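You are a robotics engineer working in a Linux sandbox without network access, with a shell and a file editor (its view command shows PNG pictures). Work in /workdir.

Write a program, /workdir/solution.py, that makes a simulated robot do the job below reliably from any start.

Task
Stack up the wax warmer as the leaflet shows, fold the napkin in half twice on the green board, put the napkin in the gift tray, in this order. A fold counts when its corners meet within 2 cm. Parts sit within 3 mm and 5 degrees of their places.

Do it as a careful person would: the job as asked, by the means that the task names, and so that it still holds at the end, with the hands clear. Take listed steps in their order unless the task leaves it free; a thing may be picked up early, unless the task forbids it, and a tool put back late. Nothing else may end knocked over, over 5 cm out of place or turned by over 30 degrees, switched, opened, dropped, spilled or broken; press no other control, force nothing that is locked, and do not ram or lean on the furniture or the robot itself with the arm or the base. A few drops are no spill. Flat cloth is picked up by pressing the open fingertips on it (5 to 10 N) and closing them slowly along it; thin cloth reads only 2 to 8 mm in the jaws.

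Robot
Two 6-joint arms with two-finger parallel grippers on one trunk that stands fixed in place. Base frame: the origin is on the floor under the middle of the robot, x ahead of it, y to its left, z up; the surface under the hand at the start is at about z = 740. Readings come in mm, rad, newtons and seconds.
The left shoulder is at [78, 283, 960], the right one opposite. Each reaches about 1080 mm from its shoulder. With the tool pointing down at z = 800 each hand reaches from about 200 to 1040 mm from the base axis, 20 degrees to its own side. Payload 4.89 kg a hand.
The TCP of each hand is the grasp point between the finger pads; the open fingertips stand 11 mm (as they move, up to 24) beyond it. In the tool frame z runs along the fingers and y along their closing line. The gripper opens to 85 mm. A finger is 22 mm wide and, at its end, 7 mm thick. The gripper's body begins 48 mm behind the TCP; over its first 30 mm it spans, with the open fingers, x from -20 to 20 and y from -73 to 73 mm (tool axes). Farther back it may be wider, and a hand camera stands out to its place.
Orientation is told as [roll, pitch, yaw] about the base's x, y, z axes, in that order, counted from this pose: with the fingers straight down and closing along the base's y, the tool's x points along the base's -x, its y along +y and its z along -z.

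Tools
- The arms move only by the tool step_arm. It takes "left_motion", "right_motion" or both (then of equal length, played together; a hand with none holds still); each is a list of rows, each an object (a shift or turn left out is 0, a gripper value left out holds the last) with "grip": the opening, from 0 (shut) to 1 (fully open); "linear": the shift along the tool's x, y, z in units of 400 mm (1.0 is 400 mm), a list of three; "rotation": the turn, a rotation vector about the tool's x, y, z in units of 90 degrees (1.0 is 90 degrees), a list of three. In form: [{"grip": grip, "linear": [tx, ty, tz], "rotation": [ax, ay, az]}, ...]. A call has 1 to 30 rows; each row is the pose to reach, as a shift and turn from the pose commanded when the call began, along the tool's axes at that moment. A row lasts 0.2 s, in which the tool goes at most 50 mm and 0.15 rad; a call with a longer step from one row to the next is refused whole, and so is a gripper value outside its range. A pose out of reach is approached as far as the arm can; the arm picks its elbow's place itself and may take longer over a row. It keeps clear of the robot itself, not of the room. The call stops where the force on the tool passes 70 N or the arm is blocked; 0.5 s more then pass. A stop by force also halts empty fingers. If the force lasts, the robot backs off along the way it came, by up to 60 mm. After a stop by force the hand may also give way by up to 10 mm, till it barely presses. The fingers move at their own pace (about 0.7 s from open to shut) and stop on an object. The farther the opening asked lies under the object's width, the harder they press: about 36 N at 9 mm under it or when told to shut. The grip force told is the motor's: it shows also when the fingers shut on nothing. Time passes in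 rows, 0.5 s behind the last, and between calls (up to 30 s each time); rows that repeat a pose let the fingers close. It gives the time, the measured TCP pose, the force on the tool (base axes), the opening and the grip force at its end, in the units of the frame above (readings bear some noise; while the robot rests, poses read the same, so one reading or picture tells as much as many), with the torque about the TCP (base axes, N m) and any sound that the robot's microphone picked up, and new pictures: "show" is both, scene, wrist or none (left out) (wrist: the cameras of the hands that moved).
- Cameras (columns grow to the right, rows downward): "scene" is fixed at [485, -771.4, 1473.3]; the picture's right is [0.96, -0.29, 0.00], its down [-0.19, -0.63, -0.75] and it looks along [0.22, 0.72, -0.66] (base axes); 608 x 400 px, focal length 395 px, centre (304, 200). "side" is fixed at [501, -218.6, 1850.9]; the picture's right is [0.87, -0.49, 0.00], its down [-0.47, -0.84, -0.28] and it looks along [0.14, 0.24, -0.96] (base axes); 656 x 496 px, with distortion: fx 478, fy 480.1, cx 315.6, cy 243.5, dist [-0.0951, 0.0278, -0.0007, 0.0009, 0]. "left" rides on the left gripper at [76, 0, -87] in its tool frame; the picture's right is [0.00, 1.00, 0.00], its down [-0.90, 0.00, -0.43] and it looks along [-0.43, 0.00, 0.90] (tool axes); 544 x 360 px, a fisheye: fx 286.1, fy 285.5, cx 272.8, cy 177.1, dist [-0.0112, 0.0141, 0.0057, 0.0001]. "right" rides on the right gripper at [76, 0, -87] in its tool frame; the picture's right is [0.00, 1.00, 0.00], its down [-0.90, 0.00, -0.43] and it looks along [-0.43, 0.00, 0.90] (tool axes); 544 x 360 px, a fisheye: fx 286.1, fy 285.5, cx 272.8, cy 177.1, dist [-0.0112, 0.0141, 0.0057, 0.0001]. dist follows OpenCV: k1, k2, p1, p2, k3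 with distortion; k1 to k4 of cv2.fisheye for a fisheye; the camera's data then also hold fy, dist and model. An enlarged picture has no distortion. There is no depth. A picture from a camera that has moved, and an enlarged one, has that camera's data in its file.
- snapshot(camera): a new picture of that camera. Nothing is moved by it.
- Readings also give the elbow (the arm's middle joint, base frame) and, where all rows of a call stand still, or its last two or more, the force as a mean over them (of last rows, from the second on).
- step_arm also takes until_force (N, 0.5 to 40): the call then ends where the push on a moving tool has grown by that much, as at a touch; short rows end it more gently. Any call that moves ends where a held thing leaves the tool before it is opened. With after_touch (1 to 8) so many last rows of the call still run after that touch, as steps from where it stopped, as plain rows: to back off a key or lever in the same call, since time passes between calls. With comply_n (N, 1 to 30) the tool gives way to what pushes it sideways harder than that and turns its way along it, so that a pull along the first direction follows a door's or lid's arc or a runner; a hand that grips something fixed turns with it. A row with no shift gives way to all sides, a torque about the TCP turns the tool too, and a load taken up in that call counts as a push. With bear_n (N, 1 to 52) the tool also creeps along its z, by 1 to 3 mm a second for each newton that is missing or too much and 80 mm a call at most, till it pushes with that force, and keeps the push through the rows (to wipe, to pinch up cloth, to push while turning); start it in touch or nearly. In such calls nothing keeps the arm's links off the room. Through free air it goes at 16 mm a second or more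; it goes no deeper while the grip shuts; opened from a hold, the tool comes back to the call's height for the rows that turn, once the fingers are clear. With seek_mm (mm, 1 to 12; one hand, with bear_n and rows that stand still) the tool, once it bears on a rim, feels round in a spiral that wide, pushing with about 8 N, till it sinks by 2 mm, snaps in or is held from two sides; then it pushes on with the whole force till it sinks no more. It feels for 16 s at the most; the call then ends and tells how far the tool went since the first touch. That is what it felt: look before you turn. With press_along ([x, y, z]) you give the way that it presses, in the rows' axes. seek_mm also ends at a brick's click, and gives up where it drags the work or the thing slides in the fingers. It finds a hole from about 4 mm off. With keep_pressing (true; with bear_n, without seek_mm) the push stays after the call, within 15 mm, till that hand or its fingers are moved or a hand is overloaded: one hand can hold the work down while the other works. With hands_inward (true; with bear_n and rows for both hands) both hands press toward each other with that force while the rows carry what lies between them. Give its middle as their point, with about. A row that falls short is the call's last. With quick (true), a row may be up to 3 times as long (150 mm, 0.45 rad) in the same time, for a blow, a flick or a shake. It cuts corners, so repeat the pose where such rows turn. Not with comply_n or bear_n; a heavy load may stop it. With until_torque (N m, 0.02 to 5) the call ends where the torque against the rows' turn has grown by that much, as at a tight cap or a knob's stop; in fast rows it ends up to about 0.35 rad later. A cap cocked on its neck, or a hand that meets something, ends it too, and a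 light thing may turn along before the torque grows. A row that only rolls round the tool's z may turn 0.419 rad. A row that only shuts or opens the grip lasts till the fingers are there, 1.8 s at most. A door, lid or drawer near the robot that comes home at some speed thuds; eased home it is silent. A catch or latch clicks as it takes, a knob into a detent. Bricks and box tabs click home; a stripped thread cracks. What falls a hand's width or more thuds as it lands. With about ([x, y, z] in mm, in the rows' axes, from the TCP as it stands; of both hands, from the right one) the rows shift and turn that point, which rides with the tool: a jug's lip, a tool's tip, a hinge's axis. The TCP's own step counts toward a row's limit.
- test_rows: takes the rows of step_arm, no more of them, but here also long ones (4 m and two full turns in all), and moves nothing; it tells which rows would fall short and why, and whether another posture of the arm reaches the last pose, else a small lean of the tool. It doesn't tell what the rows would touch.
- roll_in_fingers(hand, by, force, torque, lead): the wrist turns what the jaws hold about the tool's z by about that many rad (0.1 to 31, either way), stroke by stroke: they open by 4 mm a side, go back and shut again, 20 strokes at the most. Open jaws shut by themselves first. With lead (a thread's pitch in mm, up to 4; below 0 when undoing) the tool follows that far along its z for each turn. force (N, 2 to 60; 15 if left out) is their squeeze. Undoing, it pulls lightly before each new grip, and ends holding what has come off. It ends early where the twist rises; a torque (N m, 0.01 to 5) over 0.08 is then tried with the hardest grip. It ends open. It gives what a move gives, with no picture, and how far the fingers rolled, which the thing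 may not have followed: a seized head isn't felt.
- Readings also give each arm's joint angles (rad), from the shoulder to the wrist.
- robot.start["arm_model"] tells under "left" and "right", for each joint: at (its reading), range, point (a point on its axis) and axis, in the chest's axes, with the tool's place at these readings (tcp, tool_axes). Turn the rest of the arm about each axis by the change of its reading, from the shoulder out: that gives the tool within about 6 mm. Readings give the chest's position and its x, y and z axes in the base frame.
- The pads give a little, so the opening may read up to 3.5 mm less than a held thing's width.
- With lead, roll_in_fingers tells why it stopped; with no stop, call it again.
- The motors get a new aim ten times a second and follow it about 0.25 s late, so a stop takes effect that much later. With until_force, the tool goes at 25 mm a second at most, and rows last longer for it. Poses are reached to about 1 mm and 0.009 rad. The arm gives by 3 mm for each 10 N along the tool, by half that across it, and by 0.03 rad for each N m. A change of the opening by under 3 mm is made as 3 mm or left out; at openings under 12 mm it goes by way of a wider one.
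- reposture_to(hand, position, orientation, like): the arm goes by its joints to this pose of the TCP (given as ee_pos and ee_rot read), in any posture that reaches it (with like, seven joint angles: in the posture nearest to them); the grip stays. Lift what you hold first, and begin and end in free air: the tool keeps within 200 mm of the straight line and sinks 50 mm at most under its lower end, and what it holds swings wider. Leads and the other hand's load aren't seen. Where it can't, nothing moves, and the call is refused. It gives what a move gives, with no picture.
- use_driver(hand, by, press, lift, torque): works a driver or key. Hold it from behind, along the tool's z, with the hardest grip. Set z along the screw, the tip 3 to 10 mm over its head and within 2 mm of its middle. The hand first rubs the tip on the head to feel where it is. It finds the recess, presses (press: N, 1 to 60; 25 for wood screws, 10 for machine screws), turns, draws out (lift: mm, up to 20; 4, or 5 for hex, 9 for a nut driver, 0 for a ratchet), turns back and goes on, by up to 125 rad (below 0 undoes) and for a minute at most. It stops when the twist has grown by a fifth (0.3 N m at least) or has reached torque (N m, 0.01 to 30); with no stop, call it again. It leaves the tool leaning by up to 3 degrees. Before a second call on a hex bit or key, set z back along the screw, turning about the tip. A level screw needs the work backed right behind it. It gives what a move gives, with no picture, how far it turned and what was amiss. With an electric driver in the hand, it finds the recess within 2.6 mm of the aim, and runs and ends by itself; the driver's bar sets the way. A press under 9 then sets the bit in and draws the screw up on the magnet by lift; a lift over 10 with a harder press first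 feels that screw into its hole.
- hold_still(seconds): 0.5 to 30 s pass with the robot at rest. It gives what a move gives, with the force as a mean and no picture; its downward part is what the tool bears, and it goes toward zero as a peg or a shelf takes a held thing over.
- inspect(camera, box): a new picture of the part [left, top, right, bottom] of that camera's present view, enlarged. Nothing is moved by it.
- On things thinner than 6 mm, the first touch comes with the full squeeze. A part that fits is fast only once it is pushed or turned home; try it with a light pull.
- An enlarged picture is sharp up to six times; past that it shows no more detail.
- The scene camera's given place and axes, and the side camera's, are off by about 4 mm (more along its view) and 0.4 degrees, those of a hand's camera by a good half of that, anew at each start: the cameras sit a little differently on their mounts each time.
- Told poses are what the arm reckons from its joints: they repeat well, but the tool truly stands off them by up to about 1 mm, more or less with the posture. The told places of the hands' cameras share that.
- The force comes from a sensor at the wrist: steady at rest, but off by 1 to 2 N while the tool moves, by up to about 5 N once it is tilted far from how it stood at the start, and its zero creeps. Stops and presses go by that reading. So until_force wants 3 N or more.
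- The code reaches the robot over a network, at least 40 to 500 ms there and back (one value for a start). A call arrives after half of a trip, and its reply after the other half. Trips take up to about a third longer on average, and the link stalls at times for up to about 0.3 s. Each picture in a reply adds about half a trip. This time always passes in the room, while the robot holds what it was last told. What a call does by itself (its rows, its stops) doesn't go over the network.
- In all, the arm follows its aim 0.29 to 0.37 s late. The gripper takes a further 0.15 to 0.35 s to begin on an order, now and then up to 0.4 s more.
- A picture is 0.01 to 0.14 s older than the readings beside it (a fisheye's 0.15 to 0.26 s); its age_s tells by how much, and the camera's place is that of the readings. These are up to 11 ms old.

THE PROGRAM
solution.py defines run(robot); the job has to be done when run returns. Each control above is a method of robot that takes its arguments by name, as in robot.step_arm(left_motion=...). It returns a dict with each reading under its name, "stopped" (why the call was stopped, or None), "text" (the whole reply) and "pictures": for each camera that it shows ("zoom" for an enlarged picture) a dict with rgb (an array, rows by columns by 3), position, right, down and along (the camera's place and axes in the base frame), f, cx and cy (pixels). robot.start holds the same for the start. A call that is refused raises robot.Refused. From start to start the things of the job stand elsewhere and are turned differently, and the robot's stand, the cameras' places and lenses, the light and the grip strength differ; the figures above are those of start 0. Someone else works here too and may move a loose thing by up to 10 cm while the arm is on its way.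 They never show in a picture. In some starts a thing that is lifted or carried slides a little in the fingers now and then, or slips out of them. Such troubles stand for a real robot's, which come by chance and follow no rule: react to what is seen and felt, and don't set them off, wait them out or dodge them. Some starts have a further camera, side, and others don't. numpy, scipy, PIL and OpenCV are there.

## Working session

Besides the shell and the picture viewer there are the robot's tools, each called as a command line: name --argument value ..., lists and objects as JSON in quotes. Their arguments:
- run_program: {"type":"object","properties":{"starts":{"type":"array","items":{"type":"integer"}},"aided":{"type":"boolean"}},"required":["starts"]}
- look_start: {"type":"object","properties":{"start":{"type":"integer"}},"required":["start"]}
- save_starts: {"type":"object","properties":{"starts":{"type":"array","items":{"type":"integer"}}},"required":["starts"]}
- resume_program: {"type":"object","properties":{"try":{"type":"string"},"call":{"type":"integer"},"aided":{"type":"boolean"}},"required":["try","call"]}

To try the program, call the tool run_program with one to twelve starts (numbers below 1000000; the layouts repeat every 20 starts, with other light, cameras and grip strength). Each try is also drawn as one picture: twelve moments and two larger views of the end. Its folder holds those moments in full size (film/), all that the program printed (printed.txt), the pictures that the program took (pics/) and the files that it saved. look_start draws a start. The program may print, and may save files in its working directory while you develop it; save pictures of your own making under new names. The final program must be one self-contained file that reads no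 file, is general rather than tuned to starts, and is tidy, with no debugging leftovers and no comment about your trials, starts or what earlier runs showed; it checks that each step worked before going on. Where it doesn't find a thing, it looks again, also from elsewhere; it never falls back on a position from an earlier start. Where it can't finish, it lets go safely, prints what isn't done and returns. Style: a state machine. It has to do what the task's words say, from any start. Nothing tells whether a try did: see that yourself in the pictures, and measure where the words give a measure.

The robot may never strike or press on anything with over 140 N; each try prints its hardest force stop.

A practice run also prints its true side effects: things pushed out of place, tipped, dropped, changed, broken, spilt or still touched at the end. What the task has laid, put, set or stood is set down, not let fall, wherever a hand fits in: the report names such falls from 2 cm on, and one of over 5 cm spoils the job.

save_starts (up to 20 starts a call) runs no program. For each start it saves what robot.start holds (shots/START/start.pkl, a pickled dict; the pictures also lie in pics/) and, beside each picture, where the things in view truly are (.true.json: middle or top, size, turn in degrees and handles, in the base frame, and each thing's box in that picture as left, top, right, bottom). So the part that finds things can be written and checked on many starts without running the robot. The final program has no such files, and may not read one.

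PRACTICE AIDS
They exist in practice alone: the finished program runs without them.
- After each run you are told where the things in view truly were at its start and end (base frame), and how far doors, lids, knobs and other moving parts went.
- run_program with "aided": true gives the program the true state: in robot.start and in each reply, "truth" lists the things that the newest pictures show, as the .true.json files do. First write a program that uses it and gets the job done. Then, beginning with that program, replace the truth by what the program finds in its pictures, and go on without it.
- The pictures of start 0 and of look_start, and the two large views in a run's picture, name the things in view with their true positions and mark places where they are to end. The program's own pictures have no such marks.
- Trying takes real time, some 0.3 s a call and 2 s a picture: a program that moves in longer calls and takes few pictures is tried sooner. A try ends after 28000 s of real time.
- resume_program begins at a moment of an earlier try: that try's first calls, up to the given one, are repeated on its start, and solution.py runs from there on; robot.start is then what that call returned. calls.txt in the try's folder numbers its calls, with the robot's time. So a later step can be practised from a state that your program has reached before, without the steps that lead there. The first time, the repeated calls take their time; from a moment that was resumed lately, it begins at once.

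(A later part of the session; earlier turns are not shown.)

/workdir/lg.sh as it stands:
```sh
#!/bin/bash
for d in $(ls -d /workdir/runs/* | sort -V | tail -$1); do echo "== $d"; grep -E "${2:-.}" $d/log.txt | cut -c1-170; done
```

resume_program --try "049_start1086" --call 107 --aided true

```text
start 1086: the program ran to its end; ended at 210 s after 10 calls; force stops 0; side effects: none; picture: runs/068_start1086/film.png
truly, at the start (base frame, mm): warmer foot middle [709.0, 308.0, 750.0], turned -37.0 degrees; tealight cup middle [599.0, 502.0, 749.0], turned -176.0 degrees; tealight middle [584.0, 269.0, 756.0], turned 93.0 degrees; warmer sleeve middle [700.0, 556.0, 775.0], turned -8.0 degrees; copper collar middle [850.0, 349.0, 749.0], turned -26.0 degrees; melting dish middle [605.0, 421.0, 750.0], turned -99.0 degrees; wax tart middle [778.0, 411.0, 748.0], turned 89.0 degrees; pierced dome middle [831.0, 536.0, 760.0], turned 85.0 degrees; napkin middle [736.0, 24.0, 744.0], its own corners [[586.0, 165.0, 745.0], [594.0, -116.0, 745.0], [878.0, -112.0, 745.0], [869.0, 169.0, 745.0]], 100% lying open; green board top [710.0, 30.0, 744.0], turned -90.0 degrees; gift tray top [684.0, -283.0, 745.0], turned -83.0 degrees; gift tray middle [684.0, -283.0, 751.0], turned -83.0 degrees; wax tablet middle [705.0, 770.0, 789.0], turned -82.0 degrees
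truly, at the end (base frame, mm): warmer foot middle [709.0, 307.0, 750.0], turned -37.0 degrees; tealight cup middle [599.0, 502.0, 749.0], turned -176.0 degrees; tealight middle [584.0, 269.0, 756.0], turned 93.0 degrees; warmer sleeve middle [700.0, 556.0, 775.0], turned -8.0 degrees; copper collar middle [850.0, 349.0, 749.0], turned -26.0 degrees; melting dish middle [605.0, 421.0, 750.0], turned -99.0 degrees; wax tart middle [778.0, 411.0, 748.0], turned 89.0 degrees; pierced dome middle [831.0, 536.0, 760.0], turned 85.0 degrees; napkin middle [684.0, 24.0, 750.0], its own corners [[612.0, 94.0, 745.0], [636.0, 87.0, 744.0], [626.0, 97.0, 745.0], [615.0, 94.0, 745.0]], 26% lying open; green board top [710.0, 30.0, 744.0], turned -90.0 degrees; gift tray top [684.0, -283.0, 745.0], turned -83.0 degrees; gift tray middle [684.0, -283.0, 751.0], turned -83.0 degrees; warmer leaflet middle [1038.0, 247.0, 873.0], turned -90.0 degrees
Done: stack the wax warmer
NOT DONE: fold the napkin twice
NOT DONE: put the napkin in the gift tray
```

```bash
cd /workdir; ./lg.sh 2 "LAY|ST |STOP|SHORT|Error"
```

```text
== /workdir/runs/067_start1106
LAY q (-16,-5)(5,-1)(-11,-20)=25 2.60 3.50
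LAY q2 (-15,-4)(5,-2)(-10,-19)=23 2.60 3.50
LAY free (-15,-5)(5,-2)(-10,-19)=23
== /workdir/runs/068_start1086
LAY q (-2,-1)(15,4)(15,-6)=18 1.60 1.90
LAY q2 (-2,-1)(11,3)(21,-7)=24 1.60 1.90
LAY free (-3,0)(11,3)(21,-7)=25
```

```bash
cd /workdir; ls; wc -l src/*.py; cat solution.py; cat src/g_cloth.py
```

```text
__pycache__
base.py
cl.sh
cloth.py
counter.txt
dat.py
dev.py
exp1.py
exp2.py
exp3.py
exp4.py
exp5.py
exp6.py
exp7.py
exp8.py
exp9.py
harness_ctx7.py
last.sh
lg.sh
lib.py
log.txt
mont.py
mounts.pkl
pics
runs
s1.py
shots
sim.py
sm.sh
solution.py
src
src_ctx6
st.sh
start0
t1.py
t10.py
t11.py
t12.py
t13.py
t14.py
t15.py
t16.py
t17.py
t18.py
t19.py
t2.py
t20.py
t3.py
t4.py
t5.py
t6.py
t7.py
t8.py
t9.py
tr.py
v0.py
view
  153 src/a_base.py
   99 src/b_view.py
   91 src/c_parts.py
   71 src/d_flat.py
  110 src/e_rig.py
  337 src/f_job.py
  282 src/g_cloth.py
 1143 total
import glob,sys
exec(''.join(open(f).read() for f in sorted(glob.glob('/workdir/src/*.py'))))
exec(open('/workdir/dev.py').read())
exec(open('/workdir/exp8.py').read())
Q=('q',[(220,136,30),(100,100,30),(55,55,35),(25,25,42),(10,14,45),(0,10,45),(0,10,45)],-1)
Q2=('q2',[(220,136,30),(90,72,30),(40,36,38),(20,20,42),(10,14,45),(0,10,45),(0,10,45)],-1)
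LAYS=[Q,Q2]
resume(glob.glob('/workdir/runs/0[45][56]_start%d/state7*.pkl'%startno())[0],'staged')
    # ------------------------------------------------------------ looking at the napkin

    def map_from_above(self, hand, centre, half, step=1., height=235):
        """Two looks, since in one the fingers hide the far side."""
        y = max(centre[1], -130) if hand == 'left' else centre[1]
        views = [self.look_from(hand, at((min(centre[0] + dx, 810), y), self.table + height) + self.detour / 3)
                 for dx in (-40, 55)]
        if hand == 'right' and self.tray is None:
            self.rig.cameras[hand].learn_table(views, plane(at(self.board + (225, -150, 0), self.table), 35, 150, 4))
        return FlatMap(views, centre, half, step)

    def find_board(self):
        self.rig.grip(['left'], WIDE)
        middle = at((690, -20) if self.board is None else self.board, self.table + 4)
        board = self.map_from_above('left', middle, 330, 2., 290).outline('board', 'napkin', least=200)
        if board is None:
            return self.find_board
        self.board = board.centre
        return self.find_tray if abs(board.size[0] - board.size[1]) < 20 else self.find_board

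    def see_tray(self):
        middle = self.board - LEFT * 320 if self.tray is None else self.tray.centre
        flat = self.map_from_above('right', at(middle, self.table + 20), 240, 2.)
        tray = flat.outline('tray', least=150)
        if tray is not None:
            self.tray = tray
        return tray

    def find_tray(self):
        self.rig.travel(self.parked('left'), self.safe_level)
        return self.see_napkin if self.see_tray() else self.find_tray

    def see_napkin(self):
        """How the napkin lies on the board says what is to be done next."""
        self.rig.travel(self.parked('right'), self.safe_level)
        middle = self.board if self.napkin is None else self.napkin
        self.flat = self.map_from_above('left', at(middle, self.board[2] + 2), 260)
        napkin = self.flat.outline('napkin')
        if napkin is None:
            self.napkin = None
            return self.see_napkin
        if apart(napkin.centre, middle) > 70:
            self.napkin = napkin.centre
            return self.see_napkin
        self.napkin, self.shape = napkin.centre, napkin
        if self.spread is None:
            self.spread = napkin.size
        halved = tuple(napkin.size < .7 * self.spread)
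        if halved == (False, False):
            return self.first_fold
        if halved == (True, False):
            return self.second_fold
        if halved == (True, True):
            self.done[1:] = STEPS[1:2]
            return self.to_tray if self.smoothed else self.smooth_on_board
        raise GiveUp('the napkin lies crooked')

    # ------------------------------------------------------------ handling cloth

    def press(self, hands, force=7.):
        """Bear on the cloth with the open fingertips."""
        rig = self.rig
        idle = {hand: rig.push(hand) for hand in hands}
        sink = dict.fromkeys(hands, 7.)
        for _ in range(9):
            rig.follow({hand: [(rig.tcp(hand) - UP * sink[hand] * share, rig.axes(hand), None)
                               for share in (1 / 3, 2 / 3, 1, 1, 1)] for hand in hands})
            push = {hand: rig.push(hand) - idle[hand] for hand in hands}
            if all(abs(push[hand] - force) < 1.5 for hand in hands):
                return
            sink = {hand: 2.5 if push[hand] < 1.5 else (force - push[hand]) * .35 for hand in hands}

    def pinch(self, spots, opening):
        """Pinch up the cloth at each hand's (point, axes)."""
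        rig = self.rig
        for height in (45, 6):
            rig.go({hand: (tips_at(point + UP * height, axes), axes, opening) for hand, (point, axes) in spots.items()},
                   dwell=2)
        self.press(spots)
        rig.follow({hand: [(rig.tcp(hand) - rig.axes(hand)[:, 2] * (tip_length(gap) - tip_length(opening)),
                            rig.axes(hand), gap) for gap in closing(opening)] for hand in spots})
        rig.grip(spots, 0, rows=6)
        if self.pinched(spots):
            return True
        self.let_cloth_go(spots)
        return False

    def pinched(self, hands):
        return all(self.rig.gap(hand) > .7 for hand in hands)

    def draw(self, ways):
        """Follow the ways with pinched cloth, going on after a stop as long as the cloth is still held."""
        for _ in range(4):
            if self.rig.follow(ways) is None or not self.pinched(ways):
                break
            hand = next(iter(ways))
            reached = int(np.argmin([length(pose[0] - self.rig.tcp(hand)) for pose in ways[hand]]))
            ways = {hand: way[reached:] for hand, way in ways.items()}

    def let_cloth_go(self, hands, opening=34.):
        rig = self.rig
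        rise = {hand: UP * (2 + opening / 8 * abs(rig.axes(hand)[2, 1])) for hand in hands}
        rig.follow({hand: [(rig.tcp(hand) + rise[hand] * i, rig.axes(hand), opening * i / 4)
                           for i in (1, 2, 3, 4, 4, 4)] for hand in hands})
        rig.shift(hands, UP * 50, step=12)

    def laying_ways(self, starts, run, tilt, last_height):
        """Ways on which a hanging fold is drawn along and lowered, the fingers trailing by tilt."""
        hinge = turn(np.cross(UP, run), tilt)
        shares = np.linspace(0, 1, 25)
        heights = np.interp(shares, [0, .4, 1], [143, 103, last_height])
        return {hand: [(tips_at(point + run * share + UP * height, hinge @ axes), hinge @ axes, None)
                       for share, height in zip(shares, heights)] for hand, (point, axes) in starts.items()}

    def hang_and_lay(self, spots, choices):
        """Lift the pinched line until both halves hang, then lay them along the first ways in reach."""
        rig = self.rig
        ways = next((ways for ways in choices
                     if all(in_reach(hand, *pose[:2]) for hand in ways for pose in ways[hand])), choices[-1])
        for height, step in ((40, 6), (146, 12)):
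            rig.go({hand: (tips_at(point + UP * height, axes), axes, None) for hand, (point, axes) in spots.items()},
                   step=step)
        rig.go({hand: way[0] for hand, way in ways.items()}, step=12, dwell=4)
        self.draw({hand: way[1:] for hand, way in ways.items()})
        self.let_cloth_go(spots)

    # ------------------------------------------------------------ folding

    def first_fold(self):
        """Take the middles of the left and right edges; the fold comes to lie on the far side."""
        napkin, level = self.shape, self.board[2] + 1
        middles = {hand: at(napkin.corner(1, SIDE[hand]) + napkin.corner(-1, SIDE[hand]), 2 * level) / 2
                   for hand in HANDS}
        across = unit(middles['left'] - middles['right'])
        middles = {hand: middles[hand] + napkin.ahead * shift for hand, shift in zip(HANDS, (2.3, .5))}
        spots = {hand: (middle + across * SIDE[hand] * (napkin.edge(middle, across * SIDE[hand]) - 17),
                        down(heading(across))) for hand, middle in middles.items()}
        self.rig.travel({hand: (tips_at(point + UP * 130, axes), axes, None) for hand, (point, axes) in spots.items()},
                        self.safe_level)
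        if self.pinch(spots, 40):
            half = apart(spots['left'][0], spots['right'][0]) / 2
            middle = at((np.clip(480, self.board[0] - 180, self.board[0] - 100), self.board[1] - 15), level)
            starts = {hand: (middle + LEFT * SIDE[hand] * half, down(90)) for hand in HANDS}
            self.hang_and_lay(spots, [self.laying_ways(starts, AHEAD * 150, tilt, 7) for tilt in range(30, -1, -5)])
            self.napkin = middle + AHEAD * 85
        return self.see_napkin

    def second_fold(self):
        """Take both ends of the strip's middle line; the fold comes to lie on the tray's side."""
        rig, strip, level = self.rig, self.shape, self.board[2] + 3
        spots = {}
        for hand, end, inset, lean in (('right', 1, 12, -4), ('left', -1, 19, 24)):
            outward = strip.ahead * end
            inside = self.flat.onto_stripe(strip.centre + outward * (strip.size[0] / 2 - 20), strip.left)
            point = inside + outward * (strip.edge(inside, outward, (-20, 20)) - inset)
            spots[hand] = (at(point, level), down(strip.yaw, lean))
        above = {hand: (tips_at(point + UP * 110, axes), axes, None) for hand, (point, axes) in spots.items()}
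        rig.travel({**above, 'left': (above['left'][0] + LEFT * 200 + UP * 60, *above['left'][1:])}, self.safe_level)
        rig.go(above)
        if self.pinch(spots, 42):
            half = apart(spots['left'][0], spots['right'][0]) / 2
            fold_y = self.tray.centre[1] + 250
            choices = []
            for x in np.linspace(np.clip(self.tray.centre[0], self.board[0] - 85, self.board[0] + 85),
                                 self.board[0] - 85, 12):
                starts = {'right': (at((x + half, fold_y + 190), level - 2), down(0, -4)),
                          'left': (at((x - half, fold_y + 190), level - 2), down(0, 24))}
                choices.append(self.laying_ways(starts, LEFT * -190, 30, 10))
            self.hang_and_lay(spots, choices)
            self.napkin = (rig.tcp('left') + rig.tcp('right')) / 2 + LEFT * 80
            rig.go({'right': (rig.tcp('right') + (0, -150, 100), down(), None),
                    'left': (rig.tcp('left') + UP * 100, down(), None)})
        return self.see_napkin

    def smooth(self, napkin, floor):
        """Stroke the springy folds flat with the shut fingers, which also draws the upper layers even."""
        rig, axes = self.rig, down(napkin.yaw)
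        meeting = at(napkin.centre + napkin.ahead * napkin.edge(napkin.centre, napkin.ahead, (-40, -30))
                     - napkin.left * napkin.edge(napkin.centre, -napkin.left, (30, 40)), floor)
        rig.travel({'right': (tips_at(meeting + UP * 110, axes), axes, 0)}, self.safe_level)
        for stroke in self.STROKES:
            start, end = (meeting + napkin.ahead * x + napkin.left * y for x, y in stroke)
            way = np.linspace(start + UP * 35, end + UP * 2, 12)
            rig.go({'right': (tips_at(way[0], axes), axes, 0)}, dwell=1)
            rig.follow({'right': [(tips_at(point, axes), axes, None) for point in (*way, way[-1], way[-1])]})
            rig.shift(['right'], UP * 45, step=9)
        rig.grip(['right'], WIDE)

    def smooth_on_board(self):
        self.rig.travel(self.parked('left'), self.safe_level)
        self.smooth(self.shape, self.board[2])
        self.smoothed = True
        return self.see_napkin

    # ------------------------------------------------------------ into the tray

    def scoop(self):
        """Slide one finger under the second fold and shut the jaws on all four layers."""
        rig, napkin, opening, roll = self.rig, self.shape, 30, 50
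        axes = turn(napkin.ahead, roll) @ down(napkin.yaw)
        fold = at(napkin.centre - napkin.left * napkin.edge(napkin.centre, -napkin.left, (-10, 0, 10)), self.board[2])
        outside = fold + napkin.left * (opening / 2 * math.cos(math.radians(roll)) - 16)
        rig.travel({'right': (tips_at(outside + UP * 90, axes, opening), axes, opening)}, self.safe_level)
        rig.go({'right': (tips_at(outside + UP * 8, axes, opening), axes, opening)}, dwell=2)
        rig.shift(['right'], -UP * 14, step=3, until_force=3)
        rig.settle()
        rig.shift(['right'], UP * .6, dwell=1)
        rig.shift(['right'], napkin.left * 38, step=5, dwell=2)
        rig.follow({'right': [(rig.tcp('right'), axes, gap) for gap in closing(opening)]})
        rig.grip(['right'], 0)
        return self.pinched(['right'])

    def slip_off(self):
        self.rig.grip(['right'], 22)
        self.rig.shift(['right'], -self.rig.axes('right')[:, 2] * 50, step=8)

    def to_tray(self):
        """Draw the napkin by its second fold over the tray's rim, so that it trails flat behind."""
        rig, napkin = self.rig, self.shape
        rig.travel(self.parked('left'), self.safe_level)
        if not self.see_tray():
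            return self.to_tray
        self.smoothed = False
        if not self.scoop():
            self.slip_off()
            return self.see_napkin
        grip = rig.tcp('right') + rig.axes('right')[:, 2] * tip_length(0)
        goal = at(self.tray.centre - self.tray.left * 53, self.table + 25)
        distance, way = apart(grip, goal), []
        for share in np.linspace(0, 1, int(distance / 9) + 1)[1:]:
            height = np.interp(share * distance, [0, 40, distance - 60, distance],
                               [grip[2], self.table + 56, self.table + 56, goal[2]])
            axes = turn(UP, napkin.yaw + (self.tray.yaw - napkin.yaw) * share) @ turn(AHEAD, 50 - 15 * share) @ down()
            tips = at(grip + (goal - grip) * (min(1, 2 * share), share, 0), height)
            way.append((tips - axes[:, 2] * tip_length(0), axes, None))
        self.draw({'right': way})
        self.slip_off()
        return self.check_tray

    def check_tray(self):
        self.rig.grip(['right'], WIDE)
        flat = self.map_from_above('right', at(self.tray.centre, self.table + 10), 260)
        napkin, tray = flat.outline('napkin'), flat.outline('tray', least=150)
        if napkin is None or tray is None:
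            return self.check_tray
        if tray.overhang(napkin) > 0:
            raise GiveUp('the napkin is not wholly in the tray')
        if not self.smoothed:
            self.smooth(napkin, self.table + 5)
            self.smoothed = True
            return self.check_tray
        self.done.append(STEPS[2])
        return None

    # ------------------------------------------------------------ the end

    def withdraw(self):
        """Set down whatever is still held, and take the hands clear."""
        rig = self.rig
        if self.held is not None:
            self.put_back()
        hands = [hand for hand in HANDS if .7 < rig.gap(hand) < 10]
        if hands:
            rig.shift(hands, UP * (self.table + 45 - min(rig.tcp(hand)[2] for hand in hands)), step=5, until_force=4)
            self.let_cloth_go(hands)
        for hand in HANDS:
            rig.shift([hand], UP * max(0, self.safe_level - rig.tcp(hand)[2]), step=25)
        rig.move({**self.parked('left'), **self.parked('right')})


def run(robot):
    job = Job(robot)
    try:
        job.run()
    except (GiveUp, robot.Refused) as trouble:
        print('Stopped: %s.' % trouble)
    try:
        job.withdraw()
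    except robot.Refused as trouble:
        print('The hands could not be taken clear: %s' % trouble)
    for step in STEPS:
        print('%s: %s' % ('Done' if step in job.done else 'NOT DONE', step))
```

```bash
cd /workdir; cat dev.py; cat exp7.py; cat exp8.py; cat exp9.py; cat cl.sh
```

```text
# dev harness: logging and recording around the program
import os,re,pickle,time,traceback
_lf=open('log.txt','w')
def _f(x):
    if isinstance(x,np.ndarray): return '('+','.join('%.1f'%v for v in x.ravel())+')'
    if isinstance(x,(float,np.floating)): return '%.2f'%x
    return str(x)
def log(*a): print(*map(_f,a),file=_lf,flush=True)
def startno():
    m=re.search(r'start(\d+)',os.getcwd()); return int(m.group(1)) if m else -1
TN={FOOT:'warmer foot',CUP:'tealight cup',TEALIGHT:'tealight',SLEEVE:'warmer sleeve',COLLAR:'copper collar',DISH:'melting dish',TART:'wax tart',DOME:'pierced dome'}
G=dict(truth={},state='',D=[],calls=0,job=None,order=None)
_call=Rig.call
def _c(s,tool,**k):
    r=_call(s,tool,**k); G['calls']+=1
    for t in r.get('truth',[]):
        if 'top' in t or 'top' not in G['truth'].get(t['name'],{}): G['truth'][t['name']]=t
    if r.get('stopped') and 'as much as' not in r['stopped']: log('   STOP',r['stopped'][:150])
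    return r
Rig.call=_c
_follow=Rig.follow
def _fo(s,ways,**k):
    r=_follow(s,ways,**k)
    if r and 'short of its' in r: log('   SHORT',*[x for h in ways for x in (h,s.tcp(h),ways[h][-1][0])])
    return r
Rig.follow=_fo
_view=Rig.view
def _v(s,hand,pic):
    P=dict(pic); P['rgb']=cv2.imencode('.png',P['rgb'])[1]; c=s.cameras[hand]
    G['D'].append(dict(tag=G['state'],pic=P,pose=(s.tcp(hand),s.axes(hand)),gap=s.gap(hand),cam=(c.mount,c.table_colour),truth=dict(G['truth']),hand=hand))
    return _view(s,hand,pic)
Rig.view=_v
_fit=fit_part
def fit_part(view,part,guess,span=6.,rise=0.,**k):
    p,q=_fit(view,part,guess,span,rise,**k); t=G['truth'].get(TN[part])
    log('   fit',part.name,span,rise,p,'d',p-guess,'q',q,*(('err',p-t['centre']+UP*part.height/2,t['tilt']) if t else ())); return p,q
_ps=part_scores
def part_scores(views,part,grid,step):
    s=_ps(views,part,grid,step); G['sc'].setdefault(part,[]).append((s.copy(),grid)); return s
_fp=find_parts
def find_parts(views,wanted,*a,**k):
    G['sc']={}; r=_fp(views,wanted,*a,**k); out=[]
    for p in wanted:
        s,grid=map(np.array,zip(*G['sc'][p])); far=np.linalg.norm((grid-r[p])[...,:2],axis=-1)>14 if p in r else 1
        out+=[p.name,r[p].astype(int).tolist() if p in r else None,'%.2f/%.2f'%((s*~far).max() if p in r else 0,(s*far).max())]
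    log('   found',*out); return r
_sm=solve_mount
def solve_mount(v,f):
    r=_sm(v,f); log('   mount',r[0][:3],np.degrees(r[0][3:]),r[1],r[2]); return r
_ol=FlatMap.outline
def _o(s,*k,**kw):
    r=_ol(s,*k,**kw); log('   outline',*k,*((r.centre,r.size,r.yaw) if r else ('none',))); return r
FlatMap.outline=_o
def rel(tag):
    t=G['truth'].get('napkin')
    if not t: return
    C=np.array(t['own_corners'],float)
    if G['order'] is None:
        fi=sorted(np.argsort(C[:,0])[2:],key=lambda i:-C[i,1]); ni=sorted(np.argsort(C[:,0])[:2],key=lambda i:-C[i,1]); G['order']=[fi[0],ni[0],fi[1],ni[1]]
    C=C[G['order']][:,:2]; D=np.linalg.norm(C[:,None]-C[None],axis=2); I=lambda v:str(tuple(int(round(x)) for x in v)).replace(' ','')
    if D.max()<100: log('REL',tag,*[I(c-C[0]) for c in C[1:]],'max',int(round(D.max())))
    elif D[0,1]<100: log('F1',I(C[1]-C[0]),I(C[3]-C[2]))
_pinch=Job.pinch
def _p(s,spots,*a,**k):
    r=_pinch(s,spots,*a,**k)
    if not r: log('GAP fail')
    else: log('GAP',*[s.rig.gap(h) for h in spots])
    return r
Job.pinch=_p
if hasattr(Job,'scoop'):
    _scoop=Job.scoop
    def _sc(s):
        r=_scoop(s); log('GAP',s.rig.gap('right'))
        if G['truth']: s.rig.call('snapshot',camera='right'); rel('x')
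        return r
    Job.scoop=_sc
def _wrap(name):
    f=getattr(Job,name)
    def g(s):
        G['job']=s; part=STACK[len(s.stack)].name if len(s.stack)<len(STACK) else ''
        G['state']=(name+' '+part).strip(); log(G['state'],'#%d'%s.attempt,'t%.0f'%s.rig.readings['clock'],'c%d'%G['calls'])
        if name in SAVE_AT: pickle.dump(dict(job={k:v for k,v in s.__dict__.items() if k in('board','napkin','spread','table','foot','done','smoothed')},tray=s.tray and s.tray.points,cams={h:c.__dict__ for h,c in s.rig.cameras.items()},order=G['order']),open('state%d.pkl'%G['calls'],'wb'))
        if name=='lower': log('   held',s.held,'at',s.held_place()-s.over_stack())
        r=f(s)
        if name=='lower' : log('   LAND',part,s.seated,s.landings,G.get('high'))
        if name=='check' and len(s.stack)>1: p=list(s.stack)[-1]; log('   ON',p.name,s.stack[p],*([np.subtract(G['truth'][TN[p]]['centre'],G['truth'][TN[FOOT]]['centre']),G['truth'][TN[p]]['tilt']] if G['truth'] else []))
        if name in('see_napkin','check_tray'): rel(name[:3])
        return r
    g.__name__=name; setattr(Job,name,g)
_hold=Job.holding
def _h(s):
    if s.held is not None: G['high']=round(s.held_place()[2]-s.table-s.part.seat,1)
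    r=_hold(s)
    if not r: log('   NOT HOLDING',s.rig.gap('left'),s.rig.tcp('left'),'home',s.home,'foot',s.foot,'t',s.rig.readings['clock'],{k:G['truth'].get(TN[s.part],{}).get(k) for k in('centre','tilt')})
    return r
Job.holding=_h
SAVE_AT=('see_napkin','check_tray')
for _n in 'find_foot calibrate survey find_fallen set_aside aim grasp carry align lower check find_board find_tray see_napkin first_fold second_fold smooth_on_board even_corner to_tray check_tray'.split():
    if hasattr(Job,_n): _wrap(_n)
_run=run
def run(robot):
    try: _run(robot)
    except Exception: log('Error',traceback.format_exc()); raise
    finally:
        log('END',G['job'] and G['job'].done,G['job'] and G['job'].rig.readings['clock'],'cpu',time.process_time()); pickle.dump(G['D'],open('data.pkl','wb'))
def cloth_only():
    def survey(s):
        s.stack=dict.fromkeys(STACK,np.zeros(3)); s.done.append(STEPS[0]); return s.find_board
    Job.survey=survey
def stack_only():
    def find_board(s): return None
    Job.find_board=find_board

def resume(path,first='see_napkin'):
    S=pickle.load(open(path,'rb')); _init=Job.__init__
    def init(s,robot):
        _init(s,robot); s.__dict__.update(S['job']); s.stack=dict.fromkeys(STACK,np.zeros(3))
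        s.tray=Outline(S['tray']); G['order']=S['order']; G['calls']=1000
        for h,c in S['cams'].items(): s.rig.cameras[h].__dict__.update(c)
    Job.__init__=init
    def find_foot(s): return getattr(s,first)
    Job.find_foot=find_foot
def off_stripe(view, point):
    """How far the napkin's stripe runs from the middle between the fingers, along their closing line."""
    x, y, z = view.tool.T
    lanes = np.arange(-40, 40.1, .25)
    faces = view.tcp + 11 * x + (tip_length(view.gap) - np.arange(3, 16.))[:, None, None] * z + lanes[:, None] * y
    shade = np.gradient(view.colours(faces)[0].mean(0), axis=0)
    shifts = np.arange(-16, 17)
    rims = np.abs(np.abs(lanes) - view.gap / 2 - 3.5) < 7
    mirror = [-(np.roll(shade, -s, 0) * np.roll(shade, -s, 0)[::-1])[rims].sum() for s in shifts]
    middle = shifts[np.argmax(mirror)] * .25
    near = lanes[np.abs(lanes) < 13]
    cloth = point + np.arange(-3, 3.1)[:, None, None] * np.cross(y, UP) + (near + (view.tcp - point) @ y)[:, None] * y
    blue = view.colours(cloth)[0][..., 1].mean(0)
    weights = np.maximum((blue.max() + blue.min()) / 2 - blue, 0)
    return np.average(near, weights=weights) - middle, middle, np.ptp(blue)
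_p0=Job.pinch
def pinch(self, spots, opening):
    if opening==40: return _p0(self,spots,opening)
    rig = self.rig; op=dict(zip(('right','left'),opening))
    for height in (45, 6):
        rig.go({hand: (tips_at(point + UP * height, axes), axes, op[hand]) for hand, (point, axes) in spots.items()}, dwell=2)
    for h in HANDS:
        if h not in rig.wide: rig.look(h)
    o={h:off_stripe(rig.zoom(h,spots[h][0],50),spots[h][0]-AHEAD*7*(h=='left')) for h in spots}
    log('GAP off',*[np.array(o[h]) for h in o])
    rig.go({h:(rig.tcp(h)+rig.axes(h)[:,1]*(o[h][0]+CEN[h]),rig.axes(h),None) for h in spots},dwell=1)
    self.press(spots)
    n=len(closing(max(opening))); gaps={h:np.array(closing(max(opening)))*np.where(np.array(closing(max(opening)))>11,1,1) for h in spots}
    gaps={h:[*np.linspace(op[h],14,n-3)[1:],6,0,0,0] for h in spots}
    rig.follow({hand: [(rig.tcp(hand) - rig.axes(hand)[:, 2] * (tip_length(gap) - tip_length(op[hand])), rig.axes(hand), gap) for gap in gaps[hand]] for hand in spots})
    rig.grip(spots, 0, rows=6); log('GAP',*[rig.gap(h) for h in spots])
    for h in spots: rig.zoom(h,spots[h][0],40)
    if self.pinched(spots): return True
    self.let_cloth_go(spots); return False
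Job.pinch=pinch
def corners(s):
    s.rig.call('snapshot',camera='scene')
    C=np.array(G['truth']['napkin']['own_corners'],float)[G['order']][:,:2]; I=lambda v:str(tuple(int(round(x)) for x in v)).replace(' ','')
    return ''.join(I(c-C[0]) for c in C[1:])+'=%d'%round(np.linalg.norm(C[:,None]-C[None],axis=2).max())
def way_of(starts,keys,n):
    keys=np.array([(*k,0,0,0)[:6] for k in keys],float); marks=np.cumsum([0,*np.maximum(np.linalg.norm(np.diff(keys[:,:2],axis=0),axis=1),np.abs(np.diff(keys[:,2]))*1.5)])
    pts=keys if n<0 else resample(keys,marks,n or int(marks[-1]/9)+1); out={}
    for hand,(point,axes) in starts.items():
        far=hand=='right'
        out[hand]=[(tips_at(point+LEFT*(d+far*fy)+UP*(h+far*fz)+AHEAD*fx*far,turn(AHEAD,t)@axes),turn(AHEAD,t)@axes,None) for d,h,t,fz,fy,fx in pts]
    return out
def staged(self):
    rig, level = self.rig, self.board[2]+3
    spots={h:(at(rig.tcp(h)+rig.axes(h)[:,2]*24,level),rig.axes(h)) for h in ('right','left')}
    half = apart(spots['left'][0], spots['right'][0]) / 2
    fold_y = self.tray.centre[1] + 250
    for height, step in ((40, 6), (146, 12))[2*(rig.tcp("left")[2]>850):]:
        rig.go({hand: (tips_at(point + UP * height, axes), axes, None) for hand, (point, axes) in spots.items()}, step=step)
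    for tag,keys,n in LAYS:
        choices = []
        for x in np.linspace(np.clip(self.tray.centre[0], self.board[0] - 85, self.board[0] + 85), self.board[0] - 85, 12):
            starts = {'right': (at((x + half, fold_y), level - 2), down(0, -4)), 'left': (at((x - half, fold_y), level - 2), down(0, 24))}
            choices.append(way_of(starts,keys,n))
        ways = next((ways for ways in choices if all(in_reach(hand, *pose[:2]) for hand in ways for pose in ways[hand])), choices[-1])
        if rig.tcp('left')[2]<self.table+100:
            rig.go({h:(at(rig.tcp(h)+LEFT*100,ways[h][0][0][2]+8),ways[h][0][1],None) for h in ways},step=14)
        rig.go({hand: way[0] for hand, way in ways.items()}, step=12, dwell=4)
        rig.follow({hand: way[1:] for hand, way in ways.items()},quick=True) if n<0 else self.draw({hand: way[1:] for hand, way in ways.items()})
        log('LAY',tag,corners(self),rig.gap('right'),rig.gap('left'))
    self.let_cloth_go(spots); log('LAY free',corners(self))
    return None
Job.staged=staged
Job.withdraw=lambda s:None
def stage(s,tag,pic=False):
    rig=s.rig
    rig.call('snapshot',camera='scene')
    C=np.array(G['truth']['napkin']['own_corners'],float)[G['order']][[1,0,2,3]]; I=lambda v:str(tuple(int(round(x)) for x in v)).replace(' ','')
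    tip=rig.tcp('left')+rig.axes('left')[:,2]*24
    log('ST',tag,*[I(c-tip) for c in C],'gap',rig.gap('right'),rig.gap('left'))
    if pic:
        P=rig.readings['pictures']['scene']; d=(tip+AHEAD*55-UP*60-P['position'])@np.array([P['right'],P['down'],P['along']]).T; u=np.array([P['cx'],P['cy']])+P['f']*d[:2]/d[2]; r=P['f']*110/d[2]
        rig.call('inspect',camera='scene',box=[int(x) for x in (*(u-r),*(u+r))])
        for h in HANDS:
            if h not in rig.wide: rig.look(h)
            rig.zoom(h,rig.tcp(h)+rig.axes(h)[:,2]*24-UP*50,90)
def peek(s): stage(s,'now',True)
Job.peek=peek
def filmed(self):
    rig, level = self.rig, self.board[2]+3
    _draw=self.draw
    def draw(ways):
        a=0
        for b in CUTS:
            _draw({h:w[a:b] for h,w in ways.items()}); a=b
            if 'left' not in rig.wide: rig.look('left')
            C=np.array(G['truth']['napkin']['own_corners'],float); tip=rig.tcp('left')+rig.axes('left')[:,2]*24; h=tip[2]-745
            rig.zoom('left',at(tip+LEFT*max(0,125-h)-AHEAD*10,755),50)
            C=np.array(G['truth']['napkin']['own_corners'],float)[G['order']][[1,0,2,3]]; I=lambda v:str(tuple(int(round(x)) for x in v)).replace(' ','')
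            log('ST',b,'h%.0f'%h,*[I(c-at(tip,745)) for c in C])
    self.draw=draw
    return staged(self)
Job.filmed=filmed
def side(s,tag=''):
    rig=s.rig; rig.call('snapshot',camera='scene'); t=G['truth']['napkin']; C=np.array(t['own_corners'],float); p=at((C[:,0].mean(),t['centre'][1]-10),748)
    ax=down(0,35); rig.travel({'left':(p+(-50,0,75),ax,WIDE)},s.table+130); rig.look('left'); rig.zoom('left',p,95)
    log('LAY',tag,corners(s))
def sideview(s):
    s.rig.travel(s.parked('right'),s.table+130); side(s)
    s.rig.go({'left':(s.rig.tcp('left')+(90,0,120),down(),None)}); s.rig.look('left'); s.rig.zoom('left',np.array(G['truth']['napkin']['centre'],float),100)
Job.sideview=sideview
def scoop_at(self,along,depth=38,roll=50,opening=30,drag=30,close=True):
    rig, napkin = self.rig, self.shape
    axes = turn(napkin.ahead, roll) @ down(napkin.yaw); c=napkin.centre+napkin.ahead*along
    fold = at(c - napkin.left * napkin.edge(c, -napkin.left, (-10, 0, 10)), self.board[2])
    outside = fold + napkin.left * (opening / 2 * math.cos(math.radians(roll)) - 16)
    rig.travel({'right': (tips_at(outside + UP * 90, axes, opening), axes, opening)}, self.table+130)
    rig.go({'right': (tips_at(outside + UP * 8, axes, opening), axes, opening)}, dwell=2)
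    rig.shift(['right'], -UP * 14, step=3, until_force=3); rig.settle(); rig.shift(['right'], UP * .6, dwell=1)
    rig.shift(['right'], napkin.left * depth, step=5, dwell=2); log('LAY in',along,corners(self))
    if close:
        rig.follow({'right': [(rig.tcp('right'), axes, gap) for gap in closing(opening)]}); rig.grip(['right'], 0); log('LAY shut',corners(self),rig.gap('right'))
        if drag:
            rig.shift(['right'],UP*12-napkin.left*drag/2,step=6); rig.shift(['right'],-UP*10-napkin.left*drag/2,step=6); log('LAY drag',corners(self))
    self.slip_off(); log('LAY off',corners(self))
def retreat(s):
    rig=s.rig
    if rig.tcp('left')[2]<s.table+120: rig.go({'right': (rig.tcp('right') + (0, -150, 100), down(), None), 'left': (rig.tcp('left') + UP * 100, down(), None)})
    rig.travel(s.parked('right'),s.safe_level)
def reshape(s):
    s.rig.travel(s.parked('right'),s.safe_level)
    s.napkin=np.array(G['truth']['napkin']['centre'],float); s.flat=s.map_from_above('left',at(s.napkin,s.board[2]+2),200); s.shape=s.flat.outline('napkin'); s.rig.travel(s.parked('left'),s.safe_level)
def sideview(s):
    retreat(s); side(s)
    s.rig.go({'left':(s.rig.tcp('left')+(90,0,120),down(),None)}); s.rig.look('left'); s.rig.zoom('left',np.array(G['truth']['napkin']['centre'],float),100)
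    reshape(s)
    for step in STEPS_: step(s)
    s.rig.travel(s.parked('right'),s.safe_level); side(s)
Job.sideview=sideview
def strokes(s): reshape(s); s.smooth(s.shape,s.board[2]); log('LAY strokes',corners(s))
def second_fold(self):
    rig, strip, level = self.rig, self.shape, self.board[2] + 3
    spots = {}
    for hand, end, inset, lean in (('right', 1, 12, -4), ('left', -1, 21, 24)):
        outward = strip.ahead * end
        inside = self.flat.onto_stripe(strip.centre + outward * (strip.size[0] / 2 - 20), strip.left)
        point = inside + outward * (strip.edge(inside, outward, (-20, 20)) - inset)
        spots[hand] = (at(point, level), down(strip.yaw, lean))
    above = {hand: (tips_at(point + UP * 110, axes), axes, None) for hand, (point, axes) in spots.items()}
    rig.travel({**above, 'left': (above['left'][0] + LEFT * 200 + UP * 60, *above['left'][1:])}, self.safe_level)
    rig.go(above)
    if not self.pinch(spots, (42,42)): return None
    return staged(self)
Job.second_fold=second_fold; _wrap('second_fold')
def iron(self):
    rig,strip=self.rig,self.shape; axes=down(strip.yaw+90); rig.travel(self.parked('left'),self.safe_level)
    lanes=np.arange(12,135,24.); lanes=np.r_[-lanes,lanes]
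    pts=[at(c+strip.ahead*(strip.edge(c,strip.ahead,(-6,0,6))-6),self.board[2]) for c in [strip.centre+strip.left*l for l in lanes]]
    rig.travel({'right':(tips_at(pts[0]+UP*60,axes),axes,0)},self.safe_level); rig.grip(['right'],0)
    for p in pts:
        rig.go({'right':(tips_at(p+UP*22,axes),axes,0)},step=25)
        rig.follow({'right':[(tips_at(p+UP*h,axes),axes,None) for h in (14,7,2,0,0,0,10,22)]})
    rig.grip(['right'],WIDE); self.ironed=True
    return self.see_napkin
_sf=Job.second_fold
def second_fold(self):
    if IRON and not getattr(self,'ironed',0): return iron(self)
    return _sf(self)
Job.second_fold=second_fold
#!/bin/bash
for d in $(ls -d /workdir/runs/* | sort -V | tail -$1); do echo -n "${d##*_start} "; grep -E "VAR|F1|GAP|LAY|SHORT|REL |STOP|Error" $d/log.txt | sed -E 's/REL //; s/VAR [0-9]//; s/   STOP.*/STOP/; s/(\.[0-9])0/\1/g; s/\) \(/)(/g; s/ max /=/; s/GAP /g/; s/see //' | tr '\n' '|' | tr -d "'" | cut -c1-${2:-330}; echo; done | grep .
```

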